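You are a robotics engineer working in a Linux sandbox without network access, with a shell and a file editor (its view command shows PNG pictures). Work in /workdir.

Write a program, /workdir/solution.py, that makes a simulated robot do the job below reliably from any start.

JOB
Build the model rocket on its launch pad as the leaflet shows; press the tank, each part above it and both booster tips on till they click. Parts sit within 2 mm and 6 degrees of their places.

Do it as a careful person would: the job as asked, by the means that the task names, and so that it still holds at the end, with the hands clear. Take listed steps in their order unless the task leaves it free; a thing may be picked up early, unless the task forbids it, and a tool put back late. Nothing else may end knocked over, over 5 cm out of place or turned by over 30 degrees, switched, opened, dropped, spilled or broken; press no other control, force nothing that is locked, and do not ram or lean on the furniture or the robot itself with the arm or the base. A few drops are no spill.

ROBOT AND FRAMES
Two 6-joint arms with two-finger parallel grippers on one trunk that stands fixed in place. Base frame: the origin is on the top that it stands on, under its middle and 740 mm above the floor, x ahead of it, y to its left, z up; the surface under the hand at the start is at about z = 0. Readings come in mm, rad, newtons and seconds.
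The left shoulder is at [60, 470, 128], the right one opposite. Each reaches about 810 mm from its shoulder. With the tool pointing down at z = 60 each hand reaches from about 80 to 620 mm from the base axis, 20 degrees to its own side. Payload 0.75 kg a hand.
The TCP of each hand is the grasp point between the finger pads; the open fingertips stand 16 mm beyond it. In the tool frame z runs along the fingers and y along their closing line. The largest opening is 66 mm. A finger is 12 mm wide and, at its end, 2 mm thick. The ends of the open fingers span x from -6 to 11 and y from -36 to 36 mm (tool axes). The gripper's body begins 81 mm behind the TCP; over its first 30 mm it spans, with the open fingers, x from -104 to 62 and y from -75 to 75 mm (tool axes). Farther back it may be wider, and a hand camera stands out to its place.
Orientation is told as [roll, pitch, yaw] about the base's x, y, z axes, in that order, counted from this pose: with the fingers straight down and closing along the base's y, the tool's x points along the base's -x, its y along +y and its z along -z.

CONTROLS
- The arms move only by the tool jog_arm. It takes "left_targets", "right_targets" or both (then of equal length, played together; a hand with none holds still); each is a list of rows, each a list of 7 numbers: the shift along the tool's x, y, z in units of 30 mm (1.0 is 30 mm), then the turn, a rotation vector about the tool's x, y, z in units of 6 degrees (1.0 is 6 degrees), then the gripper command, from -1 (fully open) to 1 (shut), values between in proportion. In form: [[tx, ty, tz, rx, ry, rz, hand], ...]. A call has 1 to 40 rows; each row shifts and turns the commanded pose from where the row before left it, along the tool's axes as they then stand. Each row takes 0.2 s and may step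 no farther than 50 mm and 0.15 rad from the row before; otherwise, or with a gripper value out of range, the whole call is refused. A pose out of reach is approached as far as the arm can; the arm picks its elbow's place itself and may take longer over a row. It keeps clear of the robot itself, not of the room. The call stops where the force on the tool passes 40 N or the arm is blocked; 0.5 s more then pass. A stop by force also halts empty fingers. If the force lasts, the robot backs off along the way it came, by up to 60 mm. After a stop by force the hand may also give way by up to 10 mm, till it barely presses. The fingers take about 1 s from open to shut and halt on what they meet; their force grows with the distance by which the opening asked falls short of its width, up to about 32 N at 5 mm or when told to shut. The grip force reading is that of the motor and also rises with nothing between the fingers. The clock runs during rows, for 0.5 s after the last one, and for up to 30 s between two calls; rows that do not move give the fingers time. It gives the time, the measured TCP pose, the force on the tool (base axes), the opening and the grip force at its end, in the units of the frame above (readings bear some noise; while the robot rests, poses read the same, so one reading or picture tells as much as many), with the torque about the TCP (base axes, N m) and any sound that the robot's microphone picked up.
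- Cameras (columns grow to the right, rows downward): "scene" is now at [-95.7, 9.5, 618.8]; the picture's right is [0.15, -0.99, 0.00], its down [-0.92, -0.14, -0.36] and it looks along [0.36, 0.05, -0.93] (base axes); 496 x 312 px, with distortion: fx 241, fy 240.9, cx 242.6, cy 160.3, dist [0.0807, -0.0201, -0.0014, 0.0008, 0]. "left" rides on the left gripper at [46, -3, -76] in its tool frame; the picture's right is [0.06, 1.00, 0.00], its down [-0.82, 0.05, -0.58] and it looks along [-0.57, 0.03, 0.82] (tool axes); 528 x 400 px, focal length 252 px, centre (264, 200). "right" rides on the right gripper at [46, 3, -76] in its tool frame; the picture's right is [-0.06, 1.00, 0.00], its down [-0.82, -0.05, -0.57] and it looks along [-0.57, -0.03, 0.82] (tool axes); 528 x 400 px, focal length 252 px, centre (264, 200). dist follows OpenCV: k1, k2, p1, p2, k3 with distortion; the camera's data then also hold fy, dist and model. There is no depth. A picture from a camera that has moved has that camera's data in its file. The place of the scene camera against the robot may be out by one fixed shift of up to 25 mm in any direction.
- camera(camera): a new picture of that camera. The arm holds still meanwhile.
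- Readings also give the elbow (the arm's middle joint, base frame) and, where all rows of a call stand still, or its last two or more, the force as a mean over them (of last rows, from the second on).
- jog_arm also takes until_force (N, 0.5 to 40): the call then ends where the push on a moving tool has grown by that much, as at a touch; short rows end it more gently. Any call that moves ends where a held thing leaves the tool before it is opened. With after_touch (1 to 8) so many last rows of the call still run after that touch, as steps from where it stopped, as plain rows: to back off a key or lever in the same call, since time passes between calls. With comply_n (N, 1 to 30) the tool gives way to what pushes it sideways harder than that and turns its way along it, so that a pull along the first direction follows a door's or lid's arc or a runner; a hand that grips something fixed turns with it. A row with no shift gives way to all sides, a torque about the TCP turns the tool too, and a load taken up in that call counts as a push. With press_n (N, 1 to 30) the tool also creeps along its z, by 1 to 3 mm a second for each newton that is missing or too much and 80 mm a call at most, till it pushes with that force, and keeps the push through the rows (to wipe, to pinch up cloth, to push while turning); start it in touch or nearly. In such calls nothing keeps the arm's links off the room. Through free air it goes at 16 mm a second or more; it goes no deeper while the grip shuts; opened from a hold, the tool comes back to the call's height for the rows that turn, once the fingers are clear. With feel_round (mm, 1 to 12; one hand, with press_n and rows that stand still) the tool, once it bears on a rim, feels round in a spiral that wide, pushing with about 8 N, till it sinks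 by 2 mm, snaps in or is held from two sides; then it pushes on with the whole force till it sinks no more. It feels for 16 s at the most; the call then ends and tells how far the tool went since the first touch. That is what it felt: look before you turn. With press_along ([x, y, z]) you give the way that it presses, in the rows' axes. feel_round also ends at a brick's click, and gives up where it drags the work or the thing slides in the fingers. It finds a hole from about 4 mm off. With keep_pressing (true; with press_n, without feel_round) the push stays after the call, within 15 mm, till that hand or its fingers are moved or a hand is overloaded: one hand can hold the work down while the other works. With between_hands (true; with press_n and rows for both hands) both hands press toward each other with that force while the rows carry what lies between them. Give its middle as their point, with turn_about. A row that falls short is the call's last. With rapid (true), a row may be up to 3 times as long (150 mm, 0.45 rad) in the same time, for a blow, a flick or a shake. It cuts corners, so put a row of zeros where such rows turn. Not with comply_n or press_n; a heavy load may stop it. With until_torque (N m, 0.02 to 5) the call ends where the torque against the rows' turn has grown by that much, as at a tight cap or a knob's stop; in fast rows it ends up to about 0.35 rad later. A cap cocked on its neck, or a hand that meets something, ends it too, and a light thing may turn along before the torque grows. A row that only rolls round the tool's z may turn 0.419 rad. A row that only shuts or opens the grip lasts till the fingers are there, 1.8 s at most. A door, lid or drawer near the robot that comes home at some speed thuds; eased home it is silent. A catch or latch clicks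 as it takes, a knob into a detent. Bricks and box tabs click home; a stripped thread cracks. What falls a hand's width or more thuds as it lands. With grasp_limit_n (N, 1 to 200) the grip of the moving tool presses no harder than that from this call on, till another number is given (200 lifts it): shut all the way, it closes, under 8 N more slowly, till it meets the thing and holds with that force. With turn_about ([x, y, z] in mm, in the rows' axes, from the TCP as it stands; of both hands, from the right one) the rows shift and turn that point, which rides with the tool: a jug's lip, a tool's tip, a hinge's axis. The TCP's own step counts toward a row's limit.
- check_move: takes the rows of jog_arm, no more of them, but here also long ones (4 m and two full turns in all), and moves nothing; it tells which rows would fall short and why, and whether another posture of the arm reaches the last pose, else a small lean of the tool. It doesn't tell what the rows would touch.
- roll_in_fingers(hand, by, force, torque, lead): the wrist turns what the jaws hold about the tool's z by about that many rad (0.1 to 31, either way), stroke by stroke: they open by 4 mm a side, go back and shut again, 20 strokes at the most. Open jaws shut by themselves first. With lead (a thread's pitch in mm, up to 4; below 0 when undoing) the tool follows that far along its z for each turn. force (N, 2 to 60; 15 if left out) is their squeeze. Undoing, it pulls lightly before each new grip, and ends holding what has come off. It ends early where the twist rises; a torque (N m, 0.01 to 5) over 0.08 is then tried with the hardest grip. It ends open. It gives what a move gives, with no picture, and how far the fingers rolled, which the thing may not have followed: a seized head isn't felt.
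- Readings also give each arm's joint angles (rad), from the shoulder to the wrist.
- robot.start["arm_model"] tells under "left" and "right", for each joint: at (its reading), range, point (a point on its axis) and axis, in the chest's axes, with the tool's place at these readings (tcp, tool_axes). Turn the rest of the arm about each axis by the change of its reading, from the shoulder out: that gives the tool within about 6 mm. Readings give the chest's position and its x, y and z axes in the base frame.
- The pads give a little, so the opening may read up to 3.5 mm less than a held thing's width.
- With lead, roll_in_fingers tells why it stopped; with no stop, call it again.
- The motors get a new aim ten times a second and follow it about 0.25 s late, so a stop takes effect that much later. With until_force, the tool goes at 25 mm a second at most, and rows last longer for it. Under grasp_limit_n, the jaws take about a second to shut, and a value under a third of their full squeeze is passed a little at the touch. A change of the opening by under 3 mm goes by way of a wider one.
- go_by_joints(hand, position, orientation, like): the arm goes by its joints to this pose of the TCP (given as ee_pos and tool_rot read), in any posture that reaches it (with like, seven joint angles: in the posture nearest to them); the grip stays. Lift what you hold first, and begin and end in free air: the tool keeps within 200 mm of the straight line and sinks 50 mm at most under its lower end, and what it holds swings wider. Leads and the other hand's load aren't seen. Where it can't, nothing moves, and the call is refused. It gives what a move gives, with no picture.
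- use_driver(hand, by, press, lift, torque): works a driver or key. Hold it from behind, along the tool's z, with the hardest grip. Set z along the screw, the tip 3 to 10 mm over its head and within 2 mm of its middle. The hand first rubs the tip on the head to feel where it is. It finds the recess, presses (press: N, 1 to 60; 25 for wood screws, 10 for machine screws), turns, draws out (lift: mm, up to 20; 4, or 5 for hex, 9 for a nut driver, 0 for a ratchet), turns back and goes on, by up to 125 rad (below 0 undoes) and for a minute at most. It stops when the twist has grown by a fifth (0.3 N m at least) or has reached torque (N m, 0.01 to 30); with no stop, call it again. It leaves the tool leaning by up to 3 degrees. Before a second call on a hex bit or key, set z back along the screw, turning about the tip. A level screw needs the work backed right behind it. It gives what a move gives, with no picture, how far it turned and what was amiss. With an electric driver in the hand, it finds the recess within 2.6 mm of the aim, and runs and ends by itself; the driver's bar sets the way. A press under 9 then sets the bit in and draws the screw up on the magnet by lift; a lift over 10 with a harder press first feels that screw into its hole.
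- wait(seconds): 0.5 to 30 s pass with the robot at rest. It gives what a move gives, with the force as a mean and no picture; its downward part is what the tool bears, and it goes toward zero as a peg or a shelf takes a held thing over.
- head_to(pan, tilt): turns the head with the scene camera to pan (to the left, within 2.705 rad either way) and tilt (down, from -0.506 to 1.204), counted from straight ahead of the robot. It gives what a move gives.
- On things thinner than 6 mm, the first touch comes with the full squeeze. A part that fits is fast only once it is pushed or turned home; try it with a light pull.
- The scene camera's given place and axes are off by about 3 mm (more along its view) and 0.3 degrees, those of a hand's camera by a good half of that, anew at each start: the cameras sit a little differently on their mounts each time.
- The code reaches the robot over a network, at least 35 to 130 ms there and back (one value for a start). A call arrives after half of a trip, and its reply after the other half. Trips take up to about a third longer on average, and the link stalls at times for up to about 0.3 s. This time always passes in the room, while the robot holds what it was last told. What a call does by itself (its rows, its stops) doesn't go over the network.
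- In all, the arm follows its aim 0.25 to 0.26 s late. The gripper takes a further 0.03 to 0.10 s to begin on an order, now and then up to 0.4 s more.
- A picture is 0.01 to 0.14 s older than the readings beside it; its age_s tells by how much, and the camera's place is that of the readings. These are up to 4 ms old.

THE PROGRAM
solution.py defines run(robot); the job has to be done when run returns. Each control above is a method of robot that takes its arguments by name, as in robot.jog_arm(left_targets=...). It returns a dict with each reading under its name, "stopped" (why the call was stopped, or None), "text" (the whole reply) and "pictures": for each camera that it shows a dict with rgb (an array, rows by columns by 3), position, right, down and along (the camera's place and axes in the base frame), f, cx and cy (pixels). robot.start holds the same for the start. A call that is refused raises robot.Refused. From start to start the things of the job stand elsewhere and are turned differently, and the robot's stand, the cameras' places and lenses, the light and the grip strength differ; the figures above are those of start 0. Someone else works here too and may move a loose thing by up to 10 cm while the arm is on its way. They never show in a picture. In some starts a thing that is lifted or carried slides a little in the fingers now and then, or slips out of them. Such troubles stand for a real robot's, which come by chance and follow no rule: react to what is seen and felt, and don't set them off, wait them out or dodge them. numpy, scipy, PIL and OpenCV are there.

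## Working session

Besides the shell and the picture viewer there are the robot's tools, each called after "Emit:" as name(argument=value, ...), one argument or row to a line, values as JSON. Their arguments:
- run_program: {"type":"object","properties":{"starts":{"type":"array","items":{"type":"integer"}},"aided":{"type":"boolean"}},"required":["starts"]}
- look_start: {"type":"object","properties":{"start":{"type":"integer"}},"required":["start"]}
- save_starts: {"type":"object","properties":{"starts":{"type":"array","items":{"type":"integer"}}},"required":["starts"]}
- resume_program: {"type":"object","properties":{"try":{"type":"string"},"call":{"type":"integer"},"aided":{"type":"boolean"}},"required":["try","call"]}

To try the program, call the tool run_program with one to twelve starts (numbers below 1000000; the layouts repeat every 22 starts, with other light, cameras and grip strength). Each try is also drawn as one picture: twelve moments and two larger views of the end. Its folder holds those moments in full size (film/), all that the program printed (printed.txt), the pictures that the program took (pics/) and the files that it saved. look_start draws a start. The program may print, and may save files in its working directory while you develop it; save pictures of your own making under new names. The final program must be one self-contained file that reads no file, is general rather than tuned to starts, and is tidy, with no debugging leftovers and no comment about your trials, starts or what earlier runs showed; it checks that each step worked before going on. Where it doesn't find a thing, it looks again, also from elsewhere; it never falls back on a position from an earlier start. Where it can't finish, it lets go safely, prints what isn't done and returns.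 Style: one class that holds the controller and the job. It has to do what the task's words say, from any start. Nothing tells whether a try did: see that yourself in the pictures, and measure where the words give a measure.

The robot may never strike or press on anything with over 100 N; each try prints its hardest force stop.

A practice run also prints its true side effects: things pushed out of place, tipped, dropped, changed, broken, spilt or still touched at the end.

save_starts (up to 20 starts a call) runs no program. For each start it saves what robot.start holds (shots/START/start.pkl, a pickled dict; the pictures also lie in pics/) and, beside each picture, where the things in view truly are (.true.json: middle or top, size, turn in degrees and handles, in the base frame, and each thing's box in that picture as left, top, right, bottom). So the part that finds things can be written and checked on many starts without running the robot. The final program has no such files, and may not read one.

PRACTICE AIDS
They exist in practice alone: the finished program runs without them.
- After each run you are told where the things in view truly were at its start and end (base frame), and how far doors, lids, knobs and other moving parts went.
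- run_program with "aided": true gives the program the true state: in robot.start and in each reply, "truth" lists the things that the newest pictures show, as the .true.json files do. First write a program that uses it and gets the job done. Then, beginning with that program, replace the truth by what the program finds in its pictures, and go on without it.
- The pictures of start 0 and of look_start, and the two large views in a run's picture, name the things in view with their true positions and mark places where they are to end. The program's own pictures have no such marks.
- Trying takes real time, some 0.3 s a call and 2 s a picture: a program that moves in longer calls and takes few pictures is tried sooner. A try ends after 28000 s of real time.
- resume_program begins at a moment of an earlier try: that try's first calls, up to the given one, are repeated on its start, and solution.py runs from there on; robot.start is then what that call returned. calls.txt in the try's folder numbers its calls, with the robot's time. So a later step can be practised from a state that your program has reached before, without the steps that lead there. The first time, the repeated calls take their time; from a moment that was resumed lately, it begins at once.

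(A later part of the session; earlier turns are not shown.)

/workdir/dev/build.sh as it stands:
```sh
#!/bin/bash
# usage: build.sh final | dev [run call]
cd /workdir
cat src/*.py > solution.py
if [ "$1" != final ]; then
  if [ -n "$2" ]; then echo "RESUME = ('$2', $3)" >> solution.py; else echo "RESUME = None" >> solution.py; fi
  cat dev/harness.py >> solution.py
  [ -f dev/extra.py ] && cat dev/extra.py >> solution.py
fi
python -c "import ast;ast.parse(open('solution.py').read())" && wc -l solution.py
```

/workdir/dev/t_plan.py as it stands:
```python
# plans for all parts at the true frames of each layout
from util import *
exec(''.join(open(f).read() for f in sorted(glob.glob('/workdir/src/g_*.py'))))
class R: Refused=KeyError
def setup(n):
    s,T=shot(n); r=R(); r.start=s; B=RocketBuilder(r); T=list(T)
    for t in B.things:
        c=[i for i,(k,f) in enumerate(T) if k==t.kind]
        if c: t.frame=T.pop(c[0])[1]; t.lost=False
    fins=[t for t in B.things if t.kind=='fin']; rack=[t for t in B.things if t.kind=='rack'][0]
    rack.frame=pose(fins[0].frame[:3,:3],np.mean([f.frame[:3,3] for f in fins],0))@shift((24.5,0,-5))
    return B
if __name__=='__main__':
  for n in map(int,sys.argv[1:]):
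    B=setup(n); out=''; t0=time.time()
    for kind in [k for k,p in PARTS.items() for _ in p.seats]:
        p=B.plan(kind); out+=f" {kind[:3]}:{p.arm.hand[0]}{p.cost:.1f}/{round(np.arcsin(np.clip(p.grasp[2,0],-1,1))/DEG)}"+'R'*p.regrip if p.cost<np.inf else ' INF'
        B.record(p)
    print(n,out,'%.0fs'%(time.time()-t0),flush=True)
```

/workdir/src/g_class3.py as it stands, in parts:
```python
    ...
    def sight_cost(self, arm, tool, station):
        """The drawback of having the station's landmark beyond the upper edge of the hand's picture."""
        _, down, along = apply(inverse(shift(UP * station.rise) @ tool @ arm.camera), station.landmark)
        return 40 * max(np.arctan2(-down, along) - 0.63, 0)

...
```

```bash
cd /workdir; sed -i 's/return 40 \* max(np.arctan2(-down, along) - 0.63, 0)/return 80 * max(np.arctan2(-down, along) - 0.67, 0)/' src/g_class3.py; cd dev;  (python t_plan.py 0 7 10 > /tmp/p1a) & python t_plan.py 12 16 19 > /tmp/p1b; wait; cat /tmp/p1a /tmp/p1b; grep -E "plan booster|grip booster|Setback|locate . pad" ../runs/021_start56/trace.txt | awk '/plan booster/{c++} c>=1' | cut -c1-180 | head -30; cd ..; dev/build.sh dev; cd dev; time python fake.py 12; awk 'length>120' ../src/*.py
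```

```text
0  tai:r0.1/0 fin:l0.8/0 fin:l0.8/0 fin:l1.0/0 fin:l1.0/0 tan:r2.1/0 boo:l0.9/0 boo:l1.7/-10 tip:l0.4/0 tip:l0.6/-10 ada:r0.3/0 upp:r0.0/0 nos:r1.2/20 9s
7  tai:r0.1/0 fin:l0.7/0 fin:l0.8/0 fin:l0.9/0 fin:l1.0/0 tan:r2.0/0 boo:l0.9/0 boo:l1.5/-10 tip:r0.4/0 tip:r0.5/-10 ada:l0.4/0 upp:l0.2/-10 nos:r0.5/-10 9s
10  tai:r0.0/0 fin:l0.7/0 fin:l0.8/0 fin:l0.8/0 fin:l0.8/0 tan:r2.0/0 boo:l0.9/0 boo:l1.5/-10 tip:r0.4/0 tip:l1.5/20 ada:l0.4/0 upp:r0.4/10 nos:r0.5/-10 12s
12  tai:r0.1/0 fin:l0.5/0 fin:l0.6/0 fin:l0.8/0 fin:l0.9/0 tan:r1.8/0 boo:l1.2/0 boo:l1.4/0 tip:l0.5/0 tip:l1.2/10 ada:r0.3/0 upp:r0.1/0 nos:r0.5/-10 14s
16  tai:r0.0/0 fin:l0.8/0 fin:l0.8/0 fin:l0.9/0 fin:l1.1/0 tan:r2.0/0 boo:l1.7/0 boo:l1.8/-10 tip:r0.4/0 tip:l0.5/-10 ada:r0.6/-10 upp:r0.0/0 nos:r0.5/-10 11s
19  tai:r0.0/0 fin:l0.9/0 fin:l0.9/0 fin:l1.0/0 fin:l1.1/0 tan:r1.9/0 boo:l0.9/0 boo:l1.8/-10 tip:l0.4/0 tip:r0.4/0 ada:r0.3/0 upp:r0.0/0 nos:r0.5/-10 9s
[281 t363] plan booster right cost 3.1 at [275. 111.   0.] lean 20  7.9s
[298 t393]   grip booster True w 25.6 hold [-0.1  0.5 -1.1] axis [-19.8   0.9] chg [ 0.4 -1.  -0.2] [ 0.4  0.1 -1. ] 0.78/120/0.97 0.78/120/0.97
[298 t393]   locate r pad False [141.5  -3.3  71.8] tilt 0 az 0 yaw 4 moved 0.0 inn None 0.90/13/1.00  0.2s
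[301 t395]   grip booster True w 25.6 hold [-0.2  0.5 -1.1] axis [-19.9   0.9] chg [ 0.  -0.   0.1] [ 0.  0. -0.] 0.78/121/0.97 0.78/121/0.97
[301 t395]   locate r pad False [141.5  -3.3  71.8] tilt 0 az 0 yaw 4 moved 0.0 inn None 0.90/11/1.00  0.1s
[304 t398]   grip booster True w 25.6 hold [-0.2  0.5 -1. ] axis [-19.9   1. ] chg [ 0.  -0.2  0.1] [ 0.1  0.  -0.1] 0.79/121/0.92 0.79/122/0.92
[304 t398]   locate r pad False [141.5  -3.3  71.8] tilt 0 az 0 yaw 4 moved 0.0 inn None 0.00/0/1.00  0.1s
[307 t401]   grip booster True w 25.6 hold [-0.2  0.5 -1. ] axis [-19.8   1. ] chg [-0.1  0.1 -0. ] [-0.  -0.1  0. ] 0.77/119/0.96 0.77/119/0.96
[307 t401]   locate r pad False [141.5  -3.3  71.8] tilt 0 az 0 yaw 4 moved 0.0 inn None 0.00/0/1.00  0.1s
[310 t403]   grip booster True w 25.6 hold [-0.2  0.5 -1. ] axis [-19.9   0.9] chg [ 0.1  0.  -0. ] [-0.   0.1  0.1] 0.76/116/0.97 0.76/116/0.97
[310 t403]   locate r pad False [141.5  -3.3  71.8] tilt 0 az 0 yaw 4 moved 0.0 inn None 0.90/11/1.00  0.2s
[310 t403] Setback: the launch pad is not to be seen.
[316 t413]   grip booster True w 25.6 hold [-0.1  0.5 -1. ] axis [-19.9   0.9] chg [ 0.1 -0.  -0. ] [-0.  0.  0.] 0.79/121/0.97 0.79/121/0.97
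[316 t413]   locate r pad False [144.    0.3  71.5] tilt 0 az 0 yaw 4 moved 0.0 inn None  0.1s
[319 t415]   grip booster True w 25.6 hold [-0.1  0.5 -1.1] axis [-19.9   0.9] chg [ 0. -0. -0.] [ 0.  0. -0.] 0.78/120/0.97 0.78/120/0.97
[319 t415]   locate r pad False [144.    0.3  71.5] tilt 0 az 0 yaw 4 moved 0.0 inn None  0.1s
[322 t418]   grip booster True w 25.6 hold [-0.1  0.5 -1. ] axis [-20.    1.1] chg [ 0.  -0.2  0. ] [ 0.1  0.  -0.2] 0.77/119/0.92 0.77/119/0.92
[322 t418]   locate r pad False [144.    0.3  71.5] tilt 0 az 0 yaw 4 moved 0.0 inn None  0.1s
[325 t420]   grip booster True w 25.6 hold [-0.1  0.5 -1.1] axis [-19.9   1. ] chg [-0.1  0.1 -0. ] [-0.1 -0.1  0.1] 0.77/118/0.96 0.77/119/0.96
[325 t420]   locate r pad False [144.    0.3  71.5] tilt 0 az 0 yaw 4 moved 0.0 inn None  0.1s
[328 t423]   grip booster True w 25.6 hold [-0.1  0.4 -1.1] axis [-19.9   0.9] chg [ 0.1  0.  -0.1] [-0.   0.1  0.1] 0.76/117/0.97 0.76/117/0.97
[328 t423]   locate r pad False [144.    0.3  71.5] tilt 0 az 0 yaw 4 moved 0.0 inn None  0.1s
[328 t423] Setback: the launch pad is not to be seen.
[334 t433]   grip booster True w 25.6 hold [ 0.   0.5 -1.2] axis [-19.9   1. ] chg [ 0.1 -0.  -0. ] [ 0.  0. -0.] 0.78/121/0.97 0.78/120/0.97
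[334 t433]   locate r pad False [144.    0.3  71.5] tilt 0 az 0 yaw 4 moved 0.0 inn None  0.1s
[337 t435]   grip booster True w 25.6 hold [-0.   0.5 -1.2] axis [-20.    0.9] chg [ 0.  0. -0.] [-0.  0.  0.] 0.77/118/0.97 0.77/118/0.97
[337 t435]   locate r pad False [144.    0.3  71.5] tilt 0 az 0 yaw 4 moved 0.0 inn None  0.1s
[340 t438]   grip booster True w 25.6 hold [-0.   0.5 -1. ] axis [-20.    1.1] chg [ 0.  -0.2  0.1] [ 0.1  0.1 -0.2] 0.77/119/0.92 0.77/119/0.92
[340 t438]   locate r pad False [144.    0.3  71.5] tilt 0 az 0 yaw 4 moved 0.0 inn None  0.1s
[343 t441]   grip booster True w 25.6 hold [-0.   0.5 -1.1] axis [-20.   1.] chg [-0.1  0.1 -0. ] [-0.  -0.1  0.1] 0.76/117/0.96 0.76/117/0.96
1883 solution.py
The rocket is built.
real	0m43.414s
user	0m42.945s
sys	0m0.664s
```

```bash
cd /workdir; ls runs/021_start56/ | grep state | tr '\n' ' '; grep -E "====|plan" runs/021_start56/trace.txt | cut -c1-120 | sed -n 10,22p
```

```text
state_104.pkl state_140.pkl state_193.pkl state_232.pkl state_278.pkl state_3.pkl state_54.pkl [143 t201] plan fin left cost 0.7 at [114. 217.   5.] lean 0  0.2s
[193 t254] ==== step 4 fin cpu 33
[196 t260] plan fin left cost 0.9 at [114. 172.   5.] lean 0  0.1s
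[232 t304] ==== step 5 tank cpu 37
[235 t313] plan tank right cost 2.1 at [  55. -315.    0.] lean 0  0.2s
[278 t358] ==== step 6 booster cpu 42
[281 t363] plan booster right cost 3.1 at [275. 111.   0.] lean 20  7.9s
```

```bash
cd /workdir; dev/build.sh dev 021_start56 278
```

```text
1883 solution.py
```

Emit:
resume_program(
  try="021_start56",
  call=278,
)

```text
start 56: the program ran to its end; ended at 795 s after 342 calls; force stops 0; side effects: none; picture: runs/022_start56/film.png
truly, at the start (base frame, mm): launch pad middle [137.0, -2.0, 18.0], turned -176.0 degrees; tail section middle [114.0, -226.0, 36.0], turned 93.0 degrees; fin middle [138.0, 264.0, 32.0], turned 0.0 degrees; fin middle [138.0, 218.0, 32.0], turned 0.0 degrees; fin middle [138.0, 172.0, 32.0], turned 0.0 degrees; fin middle [138.0, 126.0, 32.0], turned 0.0 degrees; booster middle [275.0, 108.0, 48.0], turned -161.0 degrees; booster middle [445.0, 284.0, 48.0], turned -107.0 degrees; fuel tank middle [54.0, -319.0, 34.0], turned -175.0 degrees; booster tip middle [204.0, 341.0, 15.0], turned -38.0 degrees; booster tip middle [2.0, 84.0, 15.0], turned -136.0 degrees; stage adapter middle [288.0, -51.0, 16.0], turned -130.0 degrees; upper stage middle [262.0, -156.0, 25.0], turned -28.0 degrees; nose cone middle [295.0, -321.0, 24.0], turned 105.0 degrees; booster stand middle [244.0, 245.0, 18.0], turned -90.0 degrees; fin rack middle [137.0, 195.0, 8.0], turned -90.0 degrees
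truly, at the end (base frame, mm): launch pad middle [137.0, -3.0, 18.0], turned -176.0 degrees; tail section middle [136.0, -3.0, 52.0], turned -176.0 degrees; fin middle [168.0, -30.0, 49.0], turned -41.0 degrees; fin middle [164.0, 29.0, 49.0], turned 49.0 degrees; fin middle [71.0, 44.0, 21.0], turned -36.0 degrees; fin middle [109.0, -35.0, 49.0], turned -131.0 degrees; booster middle [96.0, -6.0, 78.0], turned 122.0 degrees; booster middle [177.0, 0.0, 78.0], turned 112.0 degrees; fuel tank middle [136.0, -3.0, 110.0], turned -176.0 degrees; booster tip middle [96.0, -6.0, 133.0], turned 159.0 degrees; booster tip middle [177.0, 0.0, 133.0], turned -71.0 degrees; stage adapter middle [136.0, -3.0, 150.0], turned -172.0 degrees; upper stage middle [136.0, -3.0, 181.0], turned -8.0 degrees; nose cone middle [136.0, -3.0, 220.0], turned 140.0 degrees; booster stand middle [244.0, 245.0, 18.0], turned -90.0 degrees; fin rack middle [135.0, 207.0, 8.0], turned -90.0 degrees
Setback: the left arm stopped short.
Setback: the left arm stopped short.
Setback: the left arm stopped short.
```

```bash
cd /workdir; grep -vE "  ins |settle" runs/022_start56/trace.txt | cut -c1-230 | head -90
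```

```text
[278 t0] ==== step 6 booster cpu 2
[281 t363] plan booster right cost 2.8 at [275. 111.   0.] lean 30  6.3s
[284 t375]   locate r booster True [280.  109.5  46. ] tilt 0 az 0 yaw -2 moved 5.4 inn [ 5.3 -3.1 -3.  -0.6 -0.3 -2.6] 0.80/157/0.97 best 0.80 0.2s
[288 t379]   locate r booster True [279.7 109.5  46.1] tilt 0 az 0 yaw -0 moved 0.3 inn [ 0.1 -0.5  0.3 -0.2 -0.2  2.5] 0.80/121/0.97 best 0.80 0.2s
[291 t381]   locate r booster True [279.7 109.4  46.3] tilt 0 az 0 yaw 1 moved 0.2 inn [-0.1 -0.2  0.6 -0.1  0.1  0.4] 0.81/153/0.93 best 0.81 0.2s
[301 t393]   grip booster True w 25.4 hold [-0.7  0.5 -1.4] axis [-28.7   0.8] chg [-0.1 -1.1 -0.4] [ 0.3  0.1 -1.1] 0.80/126/0.98 0.80/126/0.98
[301 t393]   locate r pad True [141.8  -2.6  71.8] tilt 0 az 0 yaw 4 moved 0.7 inn [ 0.7  1.6 -1.2 -0.1 -0.6 -0.5] 0.75/230/1.00 best 0.75 0.2s
[304 t396]   grip booster True w 25.4 hold [-0.6  0.5 -1.5] axis [-28.7   0.8] chg [ 0.1  0.  -0.1] [ 0. -0. -0.] 0.81/127/0.96 0.81/127/0.96
[304 t396]   locate r pad True [141.8  -2.4  71.8] tilt 0 az 0 yaw 4 moved 0.1 inn [-0.5  0.  -0.3 -0.  -0.1 -0.1] 0.71/262/1.00 best 0.71 0.2s
[304 t396]  enter booster [0. 0. 0.]
[316 t410]  slide booster True 1.4
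[321 t415]   locate r pad True [142.4  -2.3  71.8] tilt 0 az 0 yaw 4 moved 0.7 inn [ 1.1 -0.1 -0.1 -0.2 -0.2  0.7] 0.69/400/1.00 best 0.69 0.3s
[321 t415]   locate r booster True [101.8  -5.4  78.1] tilt 0 az 0 yaw -71 moved 0.5 inn [-0.6 -0.4 -0.  -0.3  0.6  0. ] 0.76/103/0.99 best 0.76 0.1s
[321 t415]  inspect booster [-0.5 -0.3 -0.  -0.2  0.4 -0. ]
[321 t415] ==== step 7 booster cpu 12
[324 t421] plan booster left cost 5.1 at [451. 287.   0.] lean 20  1.5s
[327 t425]   locate l booster True [445.9 283.1  47.8] tilt 0 az -0 yaw -0 moved 6.1 inn [-4.8 -3.5 -0.2  0.2 -0.1 -0.4] 0.71/132/0.96 best 0.71 0.2s
[335 t433]   locate l booster True [445.7 283.1  48.2] tilt 0 az -0 yaw -1 moved 0.4 inn [ 0.2  0.6  0.6  0.4  0.  -1.5] 0.73/135/0.92 best 0.73 0.3s
[338 t435]   locate l booster True [446.  282.7  47.8] tilt 0 az -0 yaw -5 moved 0.6 inn [ 0.6 -0.4 -1.2  0.2  0.  -2.5] 0.74/136/0.96 best 0.74 0.3s
[346 t446]   grip booster True w 25.6 hold [-1.   1.1  1.8] axis [-20.   -0.8] chg [0.1 1.1 0.5] [-0.4  0.3  0.9] 0.78/117/0.89 0.78/118/0.89
[346 t446]   locate l pad True [141.7  -1.9  71.8] tilt 0 az 0 yaw 4 moved 0.5 inn [-2.3  1.4  1.2 -0.1  0.2 -0.6] 0.69/483/0.89 best 0.69 0.4s
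[349 t450]   grip booster True w 25.6 hold [-1.1  0.9  1.9] axis [-20.   -0.6] chg [-0.1 -0.5  0.1] [ 0.1 -0.  -0.3] 0.76/115/0.88 0.77/116/0.88
[349 t450]   locate l pad True [141.6  -1.8  71.9] tilt 0 az 0 yaw 4 moved 0.1 inn [ 0.2  0.4 -1.5  0.2 -0.2 -0.1] 0.67/357/0.95 best 0.67 0.3s
[349 t450]  enter booster [0. 0. 0.]
[361 t464]  slide booster True 0.5
[366 t469]   locate l pad True [141.6  -2.2  71.9] tilt 0 az 0 yaw 5 moved 0.4 inn [-0.3 -0.5 -0.1  0.1  0.2  0.7] 0.67/457/0.91 best 0.67 0.4s
[366 t469]   locate l booster True [181.7   1.1  78. ] tilt 0 az 0 yaw -145 moved 0.3 inn [ 0.1 -0.2 -0.2 -0.2 -0.4 -0. ] 0.72/104/0.97 best 0.72 0.1s
[366 t469]  inspect booster [-0.  -0.1 -0.2 -0.1 -0.4 -0. ]
[366 t469] ==== step 8 tip cpu 20
[369 t477] plan tip left cost 1.6 at [208. 345.   0.] lean 0  7.2s
[372 t488]   locate l tip True [204.6 339.9  15. ] tilt 0 az -0 yaw -0 moved 5.8 inn [-3.5 -4.8  1.4  0.  -0.  -0. ] 0.80/53/1.00 best 0.80 0.2s
[376 t492]   locate l tip True [204.9 339.9  15.1] tilt 0 az 0 yaw 0 moved 0.2 inn [ 0.5  0.   0.7 -0.1 -0.   0.3] 0.80/52/1.00 best 0.80 0.2s
[379 t495]   locate l tip True [204.8 339.8  15. ] tilt 0 az 0 yaw 0 moved 0.1 inn [ 0.2 -0.5 -0.6 -0.   0.  -0.2] 0.81/51/1.00 best 0.81 0.2s
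[389 t507]   grip tip True w 25.6 hold [0.3 0.9 4.6] axis [15.8 -0. ] chg [-1.7  0.1  4.5] [ -0.  -15.9  -0.1] 0.67/23/0.52 0.76/33/0.53
[389 t507]   locate l pad True [140.7  -2.4  71.9] tilt 0 az 0 yaw 5 moved 0.4 inn [-1.5 -1.   0.3  0.1  0.1  0.9] 0.68/419/0.88 best 0.68 0.3s
[391 t507]   check_move left hand would fall short: row 12, 13, 14 (row 12: the arm would meet the robot's body; short by 12.0 mm and 0.0 rad; no clear posture reaches the last pose from here; it does with the tool turned by
[392 t507]   check_move left hand would fall short: row 19, 20, 21, 22 (row 19: the arm would meet the robot's body; short by 4.0 mm and 0.0 rad; no clear posture reaches the last pose from here; it does with the tool turned
[393 t507]   check_move left hand would fall short: row 14, 15, 16, 17, 18 (row 14: the arm would meet the robot's body; short by 17.0 mm and 0.0 rad; no clear posture reaches the last pose from here; it does with the tool t
[394 t507]   check_move left hand would fall short: row 25, 26, 27, 28 (row 25: the arm would meet the robot's body; short by 5.0 mm and 0.017 rad; no clear posture reaches the last pose from here; it does with the tool turn
[395 t507]   check_move left hand would fall short: row 19, 20, 21, 22, 23, 24, 25 (row 19: the arm would meet the robot's body; short by 8.0 mm and 0.0 rad; no clear posture reaches the last pose from here; it does with the
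[396 t507]   check_move left hand would fall short: row 34, 35, 36, 37 (row 34: the arm would meet the robot's body; short by 7.0 mm and 0.0 rad; no clear posture reaches the last pose from here; it does with the tool turned
[397 t509] ! jog_arm None ["left hand out of reach, approached as far as the arm can: row 1 (row 1: the arm would meet the robot's body; short by 4.0 mm and 0.052 rad)"]
[398 t510] Setback: the left arm stopped short.
[402 t516]   check_move left hand would fall short: row 34, 35, 36 (row 34: the arm would meet the robot's body; short by 7.0 mm and 0.017 rad; no clear posture reaches the last pose from here; it does with the tool turned b
[403 t516]   check_move left hand would fall short: row 37, 38, 39 (row 37: the arm would meet the robot's body; short by 25.0 mm and 0.0 rad; no clear posture reaches the last pose from here; it does with the tool turned by
[404 t516]   check_move left hand would fall short: row 38, 39, 40 (row 38: the arm would meet the robot's body; short by 24.0 mm and 0.0 rad; no clear posture reaches the last pose from here; it does with the tool turned by
[405 t516]   check_move left hand would fall short: row 27, 28 (row 27: the arm would meet the robot's body; short by 31.0 mm and 0.0 rad; no clear posture reaches the last pose from here; it does with the tool turned by [0.
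[406 t516]   check_move left hand would fall short: row 30, 31 (row 30: the arm would meet the robot's body; short by 31.0 mm and 0.0 rad; no clear posture reaches the last pose from here; it does with the tool turned by [0.
[407 t516]   check_move left hand would fall short: row 27, 28 (row 27: the arm would meet the robot's body; short by 34.0 mm and 0.0 rad; no clear posture reaches the last pose from here; it does with the tool turned by [0.
[408 t516]   check_move left hand would fall short: row 33, 34 (row 33: the arm would meet the robot's body; short by 40.0 mm and 0.0 rad; no clear posture reaches the last pose from here; it does with the tool turned by [0.
[409 t524] ! jog_arm None ["left hand out of reach, approached as far as the arm can: row 29 (row 29: the arm would meet the robot's body; short by 19.0 mm and 0.0 rad)"]
[410 t525] Setback: the left arm stopped short.
[420 t541]   grip tip True w 25.6 hold [0.3 0.9 4.4] axis [15.9 -0. ] chg [-0.1 -0.  -0.1] [-0.  -0.2 -0. ] 0.74/33/0.98 0.78/31/0.99
[420 t541]   locate l pad True [140.5  -2.8  71.9] tilt 0 az 0 yaw 5 moved 0.4 inn [ 2.  -1.5  1.7  0.  -0.   0.2] 0.74/552/0.87 best 0.74 0.4s
[423 t545]   grip tip True w 25.6 hold [0.4 0.8 3.9] axis [15.5 -0. ] chg [ 0.2 -0.1 -0.5] [-0.   0.4 -0. ] 0.69/30/0.98 0.70/27/1.00
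[423 t545]   locate l pad True [140.4  -2.8  71.9] tilt 0 az 0 yaw 5 moved 0.1 inn [ 0.6  0.5 -0.5  0.3 -0.2  0.4] 0.74/296/1.00 best 0.74 0.4s
[423 t545]  enter tip [0. 0. 0.]
[433 t555] ! jog_arm None ['heard: snap']
[435 t557]  click tip True -5.2
[439 t563] ==== step 9 tip cpu 38
[442 t570] plan tip left cost 2.4 at [ 4. 89.  0.] lean -10  2.7s
[446 t583]   locate l tip True [ 5.5 82.3 14.9] tilt 0 az -0 yaw 0 moved 6.6 inn [ 1.4 -6.8 -0.3  0.1 -0.   0.1] 0.90/63/1.00 best 0.90 0.2s
[454 t595]   locate l tip True [ 4.  81.9 14.9] tilt 0 az -0 yaw -0 moved 1.5 inn [-3.1 -1.3  0.7  0.1  0.  -0.3] 0.87/57/1.00 best 0.87 0.2s
[456 t598] ! jog_arm None ["left hand out of reach, approached as far as the arm can: row 4 (row 4: the arm would meet the robot's body; short by 4.0 mm and 0.0 rad)"]
[457 t599] Setback: the left arm stopped short.
[461 t606] plan tip left cost 1.2 at [ 4. 82.  0.] lean -10  2.0s
[465 t618]   locate l tip True [ 4.  81.8 14.9] tilt 0 az -0 yaw -0 moved 0.1 inn [-0.4  0.  -0.1  0.3  0.  -0.2] 0.88/58/0.96 best 0.88 0.2s
[471 t625]   locate l tip True [ 3.9 81.5 14.9] tilt 0 az -0 yaw 1 moved 0.3 inn [-0.2 -0.5  0.4  0.4  0.1  0.9] 0.87/55/1.00 best 0.87 0.2s
[474 t627]   locate l tip True [ 3.8 81.6 14.9] tilt 0 az -0 yaw 1 moved 0.2 inn [-0.4  0.4 -0.3 -0.  -0.   0.3] 0.77/49/0.99 best 0.77 0.2s
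[482 t636]   grip tip True w 25.7 hold [ 0.7  0.8 -1.4] axis [15.1 -0.4] chg [ 0.5  0.1 -1.4] [-0.4 -5.4 -0.6] 0.67/24/0.77 0.76/32/0.81
[482 t636]   locate l pad True [140.1  -3.1  74.2] tilt 0 az 0 yaw 4 moved 0.0 inn [-0.2  0.4 -0.5  0.1 -0.1 -2. ] 0.70/312/0.91 best 0.70 0.3s
[485 t640]   grip tip True w 25.7 hold [ 0.8  0.9 -1.7] axis [15.2 -0.4] chg [ 0.1  0.1 -0.3] [-0.  -0.1 -0. ] 0.77/34/0.88 0.75/34/0.88
[485 t640]   locate l pad True [140.2  -3.3  74.2] tilt 0 az 0 yaw 4 moved 0.2 inn [-0.3 -0.6  0.4 -0.1  0.3  0.1] 0.67/211/1.00 best 0.67 0.3s
[485 t640]  enter tip [0. 0. 0.]
[497 t652] ! jog_arm None ['heard: snap']
[499 t654]  click tip True 1.8
[503 t659] ==== step 10 adapter cpu 50
[506 t666] plan adapter right cost 0.2 at [289. -51.   0.] lean 0  0.6s
[509 t671]   locate r adapter True [291.  -49.6  15.5] tilt 0 az 0 yaw 0 moved 2.7 inn [ 2.1  1.2 -0.8 -0.5  0.2  0.1] 0.80/197/1.00 best 0.80 0.2s
[513 t675]   locate r adapter True [291.8 -49.4  15.5] tilt 0 az 0 yaw 0 moved 0.8 inn [ 0.8 -0.7  1.4 -0.4  0.4  0. ] 0.81/180/1.00 best 0.81 0.2s
[516 t678]   locate r adapter True [292.1 -49.4  15.5] tilt 0 az 0 yaw 1 moved 0.3 inn [ 0.2 -0.4  0.6 -0.4  0.2 -0.5] 0.75/165/1.00 best 0.75 0.2s
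[522 t686]   grip adapter True w 49.6 hold [ 0.3  0.4 -1.7] axis [-0.6  0.2] chg [ 0.4 -0.2 -0.7] [ 0.2  0.5 -0. ] 0.78/156/1.00 0.78/156/1.00
[522 t686]   locate r pad True [140.4  -2.8  74.2] tilt 0 az 0 yaw 5 moved 0.5 inn [ 0.5  1.1  0.2  0.1 -0.3  0.8] 0.75/436/0.98 best 0.75 0.4s
[525 t689]   grip adapter True w 49.6 hold [ 0.3  0.3 -1.7] axis [-0.8  0.4] chg [ 0.  -0.1 -0.1] [ 0.2  0.2 -0. ] 0.79/158/1.00 0.79/158/1.00
[525 t689]   locate r pad True [140.5  -2.8  74.2] tilt 0 az 0 yaw 5 moved 0.1 inn [ 0.3 -0.3  0.3 -0.  -0.1  0.1] 0.68/388/0.98 best 0.68 0.3s
[525 t689]  enter adapter [0. 0. 0.]
[534 t698] ! jog_arm None ['heard: snap']
[536 t700]  click adapter True -1.1
[540 t705] ==== step 11 upper stage cpu 55
[543 t710] plan upper stage right cost 0.1 at [ 266. -154.    0.] lean 0  0.1s
```

View /workdir/runs/022_start56/film.png

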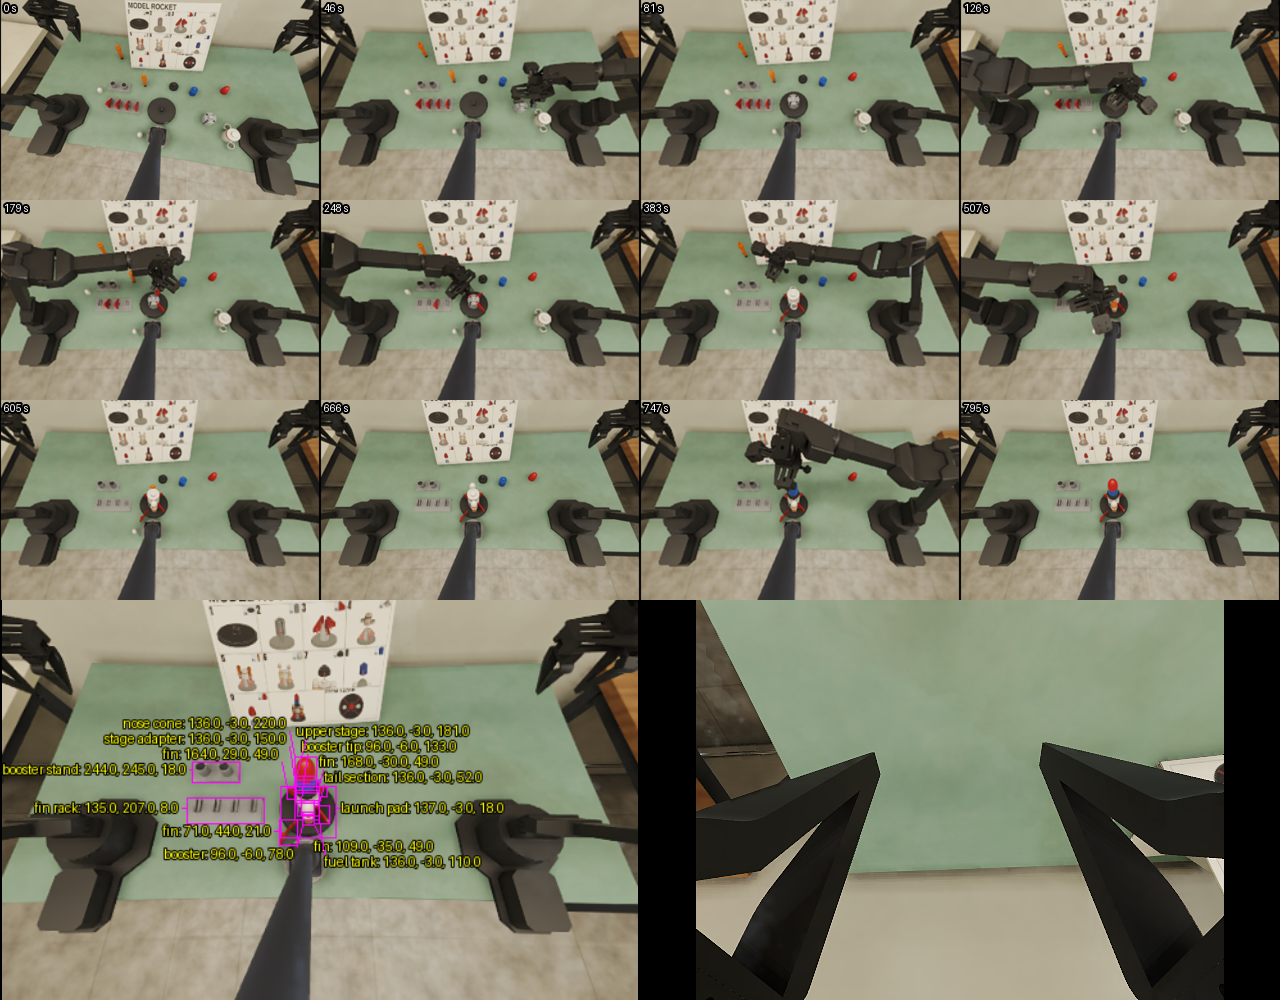

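```bash
cd /workdir; awk '/==== step 1 /,/==== step 6 /' runs/021_start56/trace.txt | grep -vE "settle" | cut -c1-200 | sed -n 38,125p; grep -E "fin middle" runs/021_start56/*.txt | head -3 | cut -c1-900
```

```text
[128 t180]   ins fin 0 [-0.3 -0.2 54.7] [ 0.  -0.  -0.1] [1.2, -8.0, 2.7]
[129 t182]   ins fin 0 [-0.2 -0.1 54.6] [-0.   0.1 -0.2] [0.2, -7.8, 2.5]
[130 t182]   ins fin 0 [ 0.6  0.5 50.9] [-0.1  0.   0.1] [1.5, -12.5, 2.1]
[131 t184]   ins fin 0 [ 0.4 -0.2 49. ] [-0.1  0.   0.1] [-1.4, 7.3, -0.4]
[132 t185]   ins fin 0 [ 0.7  0.1 44. ] [ 0.  -0.   0.1] [1.4, -2.7, 5.6]
[135 t188]   ins fin 0 [0.6 0.6 0.4] [-0.2 -0.1  0.2] [0.9, -3.9, 0.2]
[135 t188]  slide fin True 0.4
[140 t194]   locate l pad True [138.3  -4.5  44. ] tilt 0 az 0 yaw 4 moved 0.3 inn [ 0.1 -0.3 -0.2 -0.1  0.4  1.2] 0.71/208/0.96 best 0.71 0.3s
[140 t194]   locate l fin True [169.6 -31.3  49.7] tilt 1 az -0 yaw -40 moved 1.3 inn [-1.1  0.5  1.   0.2  1.   0.3] 0.87/63/1.00 best 0.87 0.1s
[140 t194]  inspect fin [-0.9  0.4  0.8  0.1  0.8  0.2]
[140 t194] ==== step 3 fin cpu 27
[143 t201] plan fin left cost 0.7 at [114. 217.   5.] lean 0  0.2s
[146 t206]   locate l rack True [138.8 193.8   2.4] tilt 0 az -0 yaw -0 moved 0.4 inn [ 0.1  4.2 -0.7 -0.1  0.6  0. ] 0.74/358/0.93 best 0.74 0.4s
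[146 t206]   locate l fin True [140.2 217.2  32. ] tilt 0 az -0 yaw -0 moved 0.8 inn [ 0.9  0.4 -0.  -0.2 -0.5  0.1] 0.73/122/1.00 best 0.73 0.2s
[150 t210]   locate l fin True [140.  217.1  32.1] tilt 0 az -0 yaw -0 moved 0.2 inn [-0.4  0.4  0.3 -0.2 -0.1 -0.3] 0.84/132/1.00 best 0.84 0.3s
[153 t212]   locate l fin True [140.1 217.1  32.1] tilt 0 az -0 yaw -0 moved 0.3 inn [ 1.1  0.6 -0.1  0.2 -1.4 -0.4] 0.84/127/1.00 best 0.84 0.3s
[159 t220]   grip fin True w 3.7 hold [-0.3  0.5 -2.1] axis [10.2  0.9] chg [ 1.2 -0.7 -0.2] [0.7 0.3 0.1] 0.78/67/0.89 0.77/65/1.00
[159 t220]   locate l pad True [139.   -5.5  44.1] tilt 0 az 0 yaw 4 moved 0.8 inn [ 3.6 -1.9  0.6 -0.   0.4 -0.1] 0.77/268/0.98 best 0.77 0.2s
[162 t222]   grip fin True w 3.7 hold [-1.2  1.2 -2.3] axis [12.1 -0.3] chg [-2.   1.   0.4] [-1.  -1.8 -0.9] 0.84/70/1.00 0.84/71/1.00
[162 t222]   locate l pad True [139.1  -5.5  44.1] tilt 0 az 0 yaw 4 moved 0.1 inn [ 0.2 -0.3  0.1  0.   0.3 -0.1] 0.77/253/0.99 best 0.77 0.2s
[162 t222]  enter fin [0. 0. 0.]
[168 t229]   ins fin 0 [-0.9 -1.3 55.2] [-0.1  0.  -0.2] [-1.9, 3.7, 0.7]
[169 t230]   ins fin 0 [-0.4 -0.3 55.1] [ 0.   0.2 -0.2] [2.9, -9.0, 1.1]
[170 t231]   ins fin 0 [-0.1 -0.6 53.5] [-0.2  0.1  0. ] [1.7, -5.4, 0.8]
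[171 t232]   ins fin 0 [ 0.1 -1.5 53.4] [-0.6  0.3  0.3] [0.5, -5.6, 9.5]
[172 t233]   ins fin 6 [ 0.2 -1.3 53.3] [-0.5  0.2  0.3] [1.0, -4.2, 5.2]
[173 t234]   ins fin 0 [ 0.3 -1.  53.2] [-0.4  0.2  0.4] [2.1, -6.6, 8.1]
[173 t234]  slide fin False 53.2
[177 t237]   grip fin True w 3.7 hold [-0.8  0.8 -1.4] axis [ 9.8 -0.1] chg [ 1.8 -0.1  0.2] [0.  2.3 1. ] 0.80/67/0.83 0.85/70/1.00
[177 t237]   locate l pad True [139.1  -5.6  44.1] tilt 0 az 0 yaw 5 moved 0.2 inn [-0.1 -0.1 -0.3  0.1  0.1  0.5] 0.78/271/0.99 best 0.78 0.2s
[177 t237]  enter fin [0. 0. 0.]
[181 t242]   ins fin 0 [-0.  -0.4 55.9] [-0.3 -0.3 -0.2] [4.4, -12.6, -0.8]
[182 t242]   ins fin 0 [-0.9 -0.1 55.2] [-0.3  0.3  0. ] [0.4, -2.1, 4.1]
[183 t244]   ins fin 0 [ 0.2 -0.  52.9] [-0.   0.1  0.1] [-3.2, 6.5, 0.2]
[184 t244]   ins fin 0 [ 1.   0.2 51.1] [ 0.2 -0.3 -0. ] [1.3, 0.7, 2.7]
[185 t245]   ins fin 0 [ 0.6  0.1 45.4] [ 0.1 -0.3  0. ] [0.9, -2.4, 3.9]
[188 t249]   ins fin 0 [-0.6  0.5  2.2] [ 0.4 -0.3 -0.3] [0.9, -2.2, -2.3]
[188 t249]  slide fin True 2.2
[193 t254]   locate l pad True [139.1  -5.7  44.1] tilt 0 az 0 yaw 5 moved 0.0 inn [-0.1 -0.1  0.1 -0.   0.1  0.1] 0.74/268/0.98 best 0.74 0.3s
[193 t254]   locate l fin True [165.5  26.   50.7] tilt 1 az 0 yaw 51 moved 2.0 inn [-0.5 -0.9  2.1 -0.6  0.2  1. ] 0.83/62/1.00 best 0.83 0.1s
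[193 t254]  inspect fin [-0.4 -0.7  1.8 -0.4  0.2  0.8]
[193 t254] ==== step 4 fin cpu 33
[196 t260] plan fin left cost 0.9 at [114. 172.   5.] lean 0  0.1s
[199 t264]   locate l rack True [139.1 195.    2.3] tilt 0 az -0 yaw -1 moved 0.2 inn [-0.1  3.8 -1.2 -0.1  0.8 -0.1] 0.76/244/0.93 best 0.76 0.3s
[199 t264]   locate l fin True [140.4 172.2  31.8] tilt 0 az -0 yaw -1 moved 1.1 inn [ 1.3  0.1 -0.2 -0.5 -0.3 -0.2] 0.76/125/0.99 best 0.76 0.1s
[203 t268]   locate l fin True [139.8 172.3  31.9] tilt 0 az -0 yaw -1 moved 0.5 inn [-0.7  0.8 -0.1  0.1 -0.4  0.2] 0.85/143/0.84 best 0.85 0.2s
[206 t271]   locate l fin True [139.9 172.3  31.9] tilt 0 az -0 yaw -0 moved 0.1 inn [-0.  -0.  -0.2 -0.3 -0.4  0.4] 0.80/129/1.00 best 0.80 0.2s
[212 t283]   grip fin True w 3.8 hold [-1.1  0.9  0.3] axis [0.4 0.1] chg [-0.   0.1  0.5] [-0.1 -0.2  0.1] 0.84/65/0.99 0.81/77/0.99
[212 t283]   locate l pad True [139.3  -5.4  44.1] tilt 0 az 0 yaw 5 moved 1.0 inn [0.3 5.5 0.4 0.3 0.3 0.5] 0.79/311/1.00 best 0.79 0.2s
[216 t287]   grip fin True w 3.8 hold [-1.2  0.9  0.4] axis [0.4 0. ] chg [-0.1  0.1  0.2] [-0.1 -0.  -0.2] 0.84/66/1.00 0.82/77/1.00
[216 t287]   locate l pad True [139.4  -5.4  44.1] tilt 0 az 0 yaw 5 moved 0.1 inn [-0.1  0.2  0.4  0.1  0.3  0.3] 0.78/290/1.00 best 0.78 0.2s
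[216 t287]  enter fin [0. 0. 0.]
[219 t291]   ins fin 0 [ 0.4  0.4 53.6] [-0.2  0.1 -0.1] [0.4, -3.6, 3.0]
[220 t292]   ins fin 0 [ 1.5  1.4 51.8] [ 0.3 -0.1 -0.1] [0.0, 10.5, -1.4]
[221 t292]   ins fin 0 [ 0.  -1.5 52. ] [-0.3 -0.2  0.1] [0.3, 2.7, 0.9]
[222 t294]   ins fin 0 [-1.  -0.3 50.7] [-0.   0.3 -0.3] [0.6, -8.3, 2.2]
[223 t294]   ins fin 0 [ 0.7  0.4 50.9] [ 0.  -0.2  0.1] [-0.1, -4.7, 1.8]
[224 t295]   ins fin 0 [ 0.5  0.1 43.3] [ 0.2 -0.1  0.4] [0.2, -1.5, 4.3]
[227 t299]   ins fin 0 [0.1 1.2 0.7] [ 0.2 -0.1  0.4] [-0.4, -1.0, -1.3]
[227 t299]  slide fin True 0.7
[232 t304]   locate l pad True [139.5  -5.1  44.1] tilt 0 az 0 yaw 4 moved 0.3 inn [ 0.   0.2  0.  -0.2  0.2 -1.3] 0.77/271/0.99 best 0.77 0.3s
[232 t304]   locate l fin True [108.2  22.5  49.5] tilt 1 az 0 yaw 139 moved 0.6 inn [ 0.3 -0.3  0.5 -0.5 -0.2  0.2] 0.88/63/1.00 best 0.88 0.1s
[232 t304]  inspect fin [ 0.2 -0.2  0.5 -0.4 -0.2  0.1]
[232 t304] ==== step 5 tank cpu 37
[235 t313] plan tank right cost 2.1 at [  55. -315.    0.] lean 0  0.2s
[238 t318]   locate r tank True [  56.3 -315.9   33.5] tilt 0 az -0 yaw 5 moved 1.5 inn [ 1.2 -0.4 -0.1  0.1  0.1  5. ] 0.77/373/0.68 best 0.77 0.3s
[242 t321]   locate r tank True [  56.4 -315.7   33.5] tilt 0 az -0 yaw 5 moved 0.2 inn [ 0.4  0.1  0.2 -0.  -0.1 -0. ] 0.78/332/0.70 best 0.78 0.3s
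[245 t324]   locate r tank True [  56.7 -315.6   33.5] tilt 0 az -0 yaw 5 moved 0.3 inn [ 0.5 -0.3  0.1 -0.1 -0.1 -0.1] 0.77/274/0.83 best 0.77 0.3s
[255 t334]   grip tank True w 50.9 hold [-0.   0.5 -1. ] axis [-0.2 -0.1] chg [ 0.1  0.  -0.2] [0.1 0.2 0.1] 0.76/267/0.84 0.76/267/0.84
[255 t334]   locate r pad True [140.7  -3.5  44.2] tilt 0 az 0 yaw 4 moved 1.9 inn [-2.3  6.1 -0.1 -0.3 -0.   0.6] 0.82/364/0.99 best 0.82 0.2s
[258 t337]   grip tank True w 50.9 hold [-0.   0.5 -0.9] axis [-0.2 -0.1] chg [-0. -0.  0.] [-0.  0.  0.] 0.76/268/0.75 0.77/269/0.75
[258 t337]   locate r pad True [142.2  -3.3  44.2] tilt 0 az 0 yaw 4 moved 1.5 inn [ 0.2  1.   0.4 -0.   0.3 -0.1] 0.82/215/1.00 best 0.82 0.2s
[258 t337]  enter tank [0. 0. 0.]
[264 t344]   ins tank 0 [-0.3 -0.8 12.9] [-0.3  0.1 -0. ] [-3.0, -14.1, -2.8]
[265 t345]   ins tank 0 [ 0.6  0.8 12.9] [ 0.1 -0.1 -0.1] [1.7, 9.2, 0.5]
[266 t346]   ins tank 0 [ 0.1  0.8 10.5] [ 0.2 -0.  -0.2] [1.1, 15.9, -0.1]
[267 t347]   ins tank 0 [-0.5 -0.4  8.5] [0.  0.1 0.3] [0.7, 11.4, -0.8]
[268 t348]   ins tank 0 [0.4 0.1 8.4] [ 0.1 -0.   0.2] [0.6, 0.7, 3.1]
[270 t350]   ins tank 10 [ 0.1 -1.   4.9] [ 0.  -0.   0.2] [0.4, 3.6, 2.8]
[271 t351]   ins tank 14 [-0.2 -2.5  1.8] [-0.7  0.1  0.2] [0.7, -4.1, 0.8]
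[272 t352] ! jog_arm None ['heard: snap']
[274 t354]   ins tank 0 [-0.3 -1.7  0.2] [-0.6  0.2  0.1] [-1.1, -6.9, -6.8]
[274 t354]  click tank True 0.2
[278 t358] ==== step 6 booster cpu 42
```

```bash
cd /workdir/dev; grep -E "locate . pad" ../runs/021_start56/trace.txt | cut -c1-30 | head -30 | tr '\n' ' '; python show.py 021_start56 193 212 215 232 298 022_start56:301 321 346 366 -raw
```

```text
[11 t16]   locate r pad True [ [14 t21]   locate r pad True [ [17 t27]   locate r pad True [ [35 t56]   locate r pad True [ [38 t60]   locate r pad True [ [54 t75]   locate r pad True [ [60 t88]   locate l pad True [ [63 t92]   locate l pad True [ [66 t99]   locate l pad True [ [84 t126]   locate l pad True  [87 t129]   locate l pad True  [104 t149]   locate l pad True [123 t175]   locate l pad True [126 t178]   locate l pad True [140 t194]   locate l pad True [159 t220]   locate l pad True [162 t222]   locate l pad True [177 t237]   locate l pad True [193 t254]   locate l pad True [212 t283]   locate l pad True [216 t287]   locate l pad True [232 t304]   locate l pad True [255 t334]   locate r pad True [258 t337]   locate r pad True [298 t393]   locate r pad Fals [301 t395]   locate r pad Fals [304 t398]   locate r pad Fals [307 t401]   locate r pad Fals [310 t403]   locate r pad Fals [316 t413]   locate r pad Fals Traceback (most recent call last):
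  File "/workdir/dev/show.py", line 19, in <module>
    v=make_view(p,fits[-1]['cam'] if fits else camera_frame(p)); v.image=p['rgb'].astype(np.float32)
                                               ~~~~~~~~~~~~^^^
  File "<string>", line 334, in camera_frame
TypeError: 'NoneType' object is not subscriptable
```

```bash
cd /workdir/dev; python show.py 021_start56 232 255 258 298 022_start56:301 304 321 346 366 -raw
```

```text
(no output)
```

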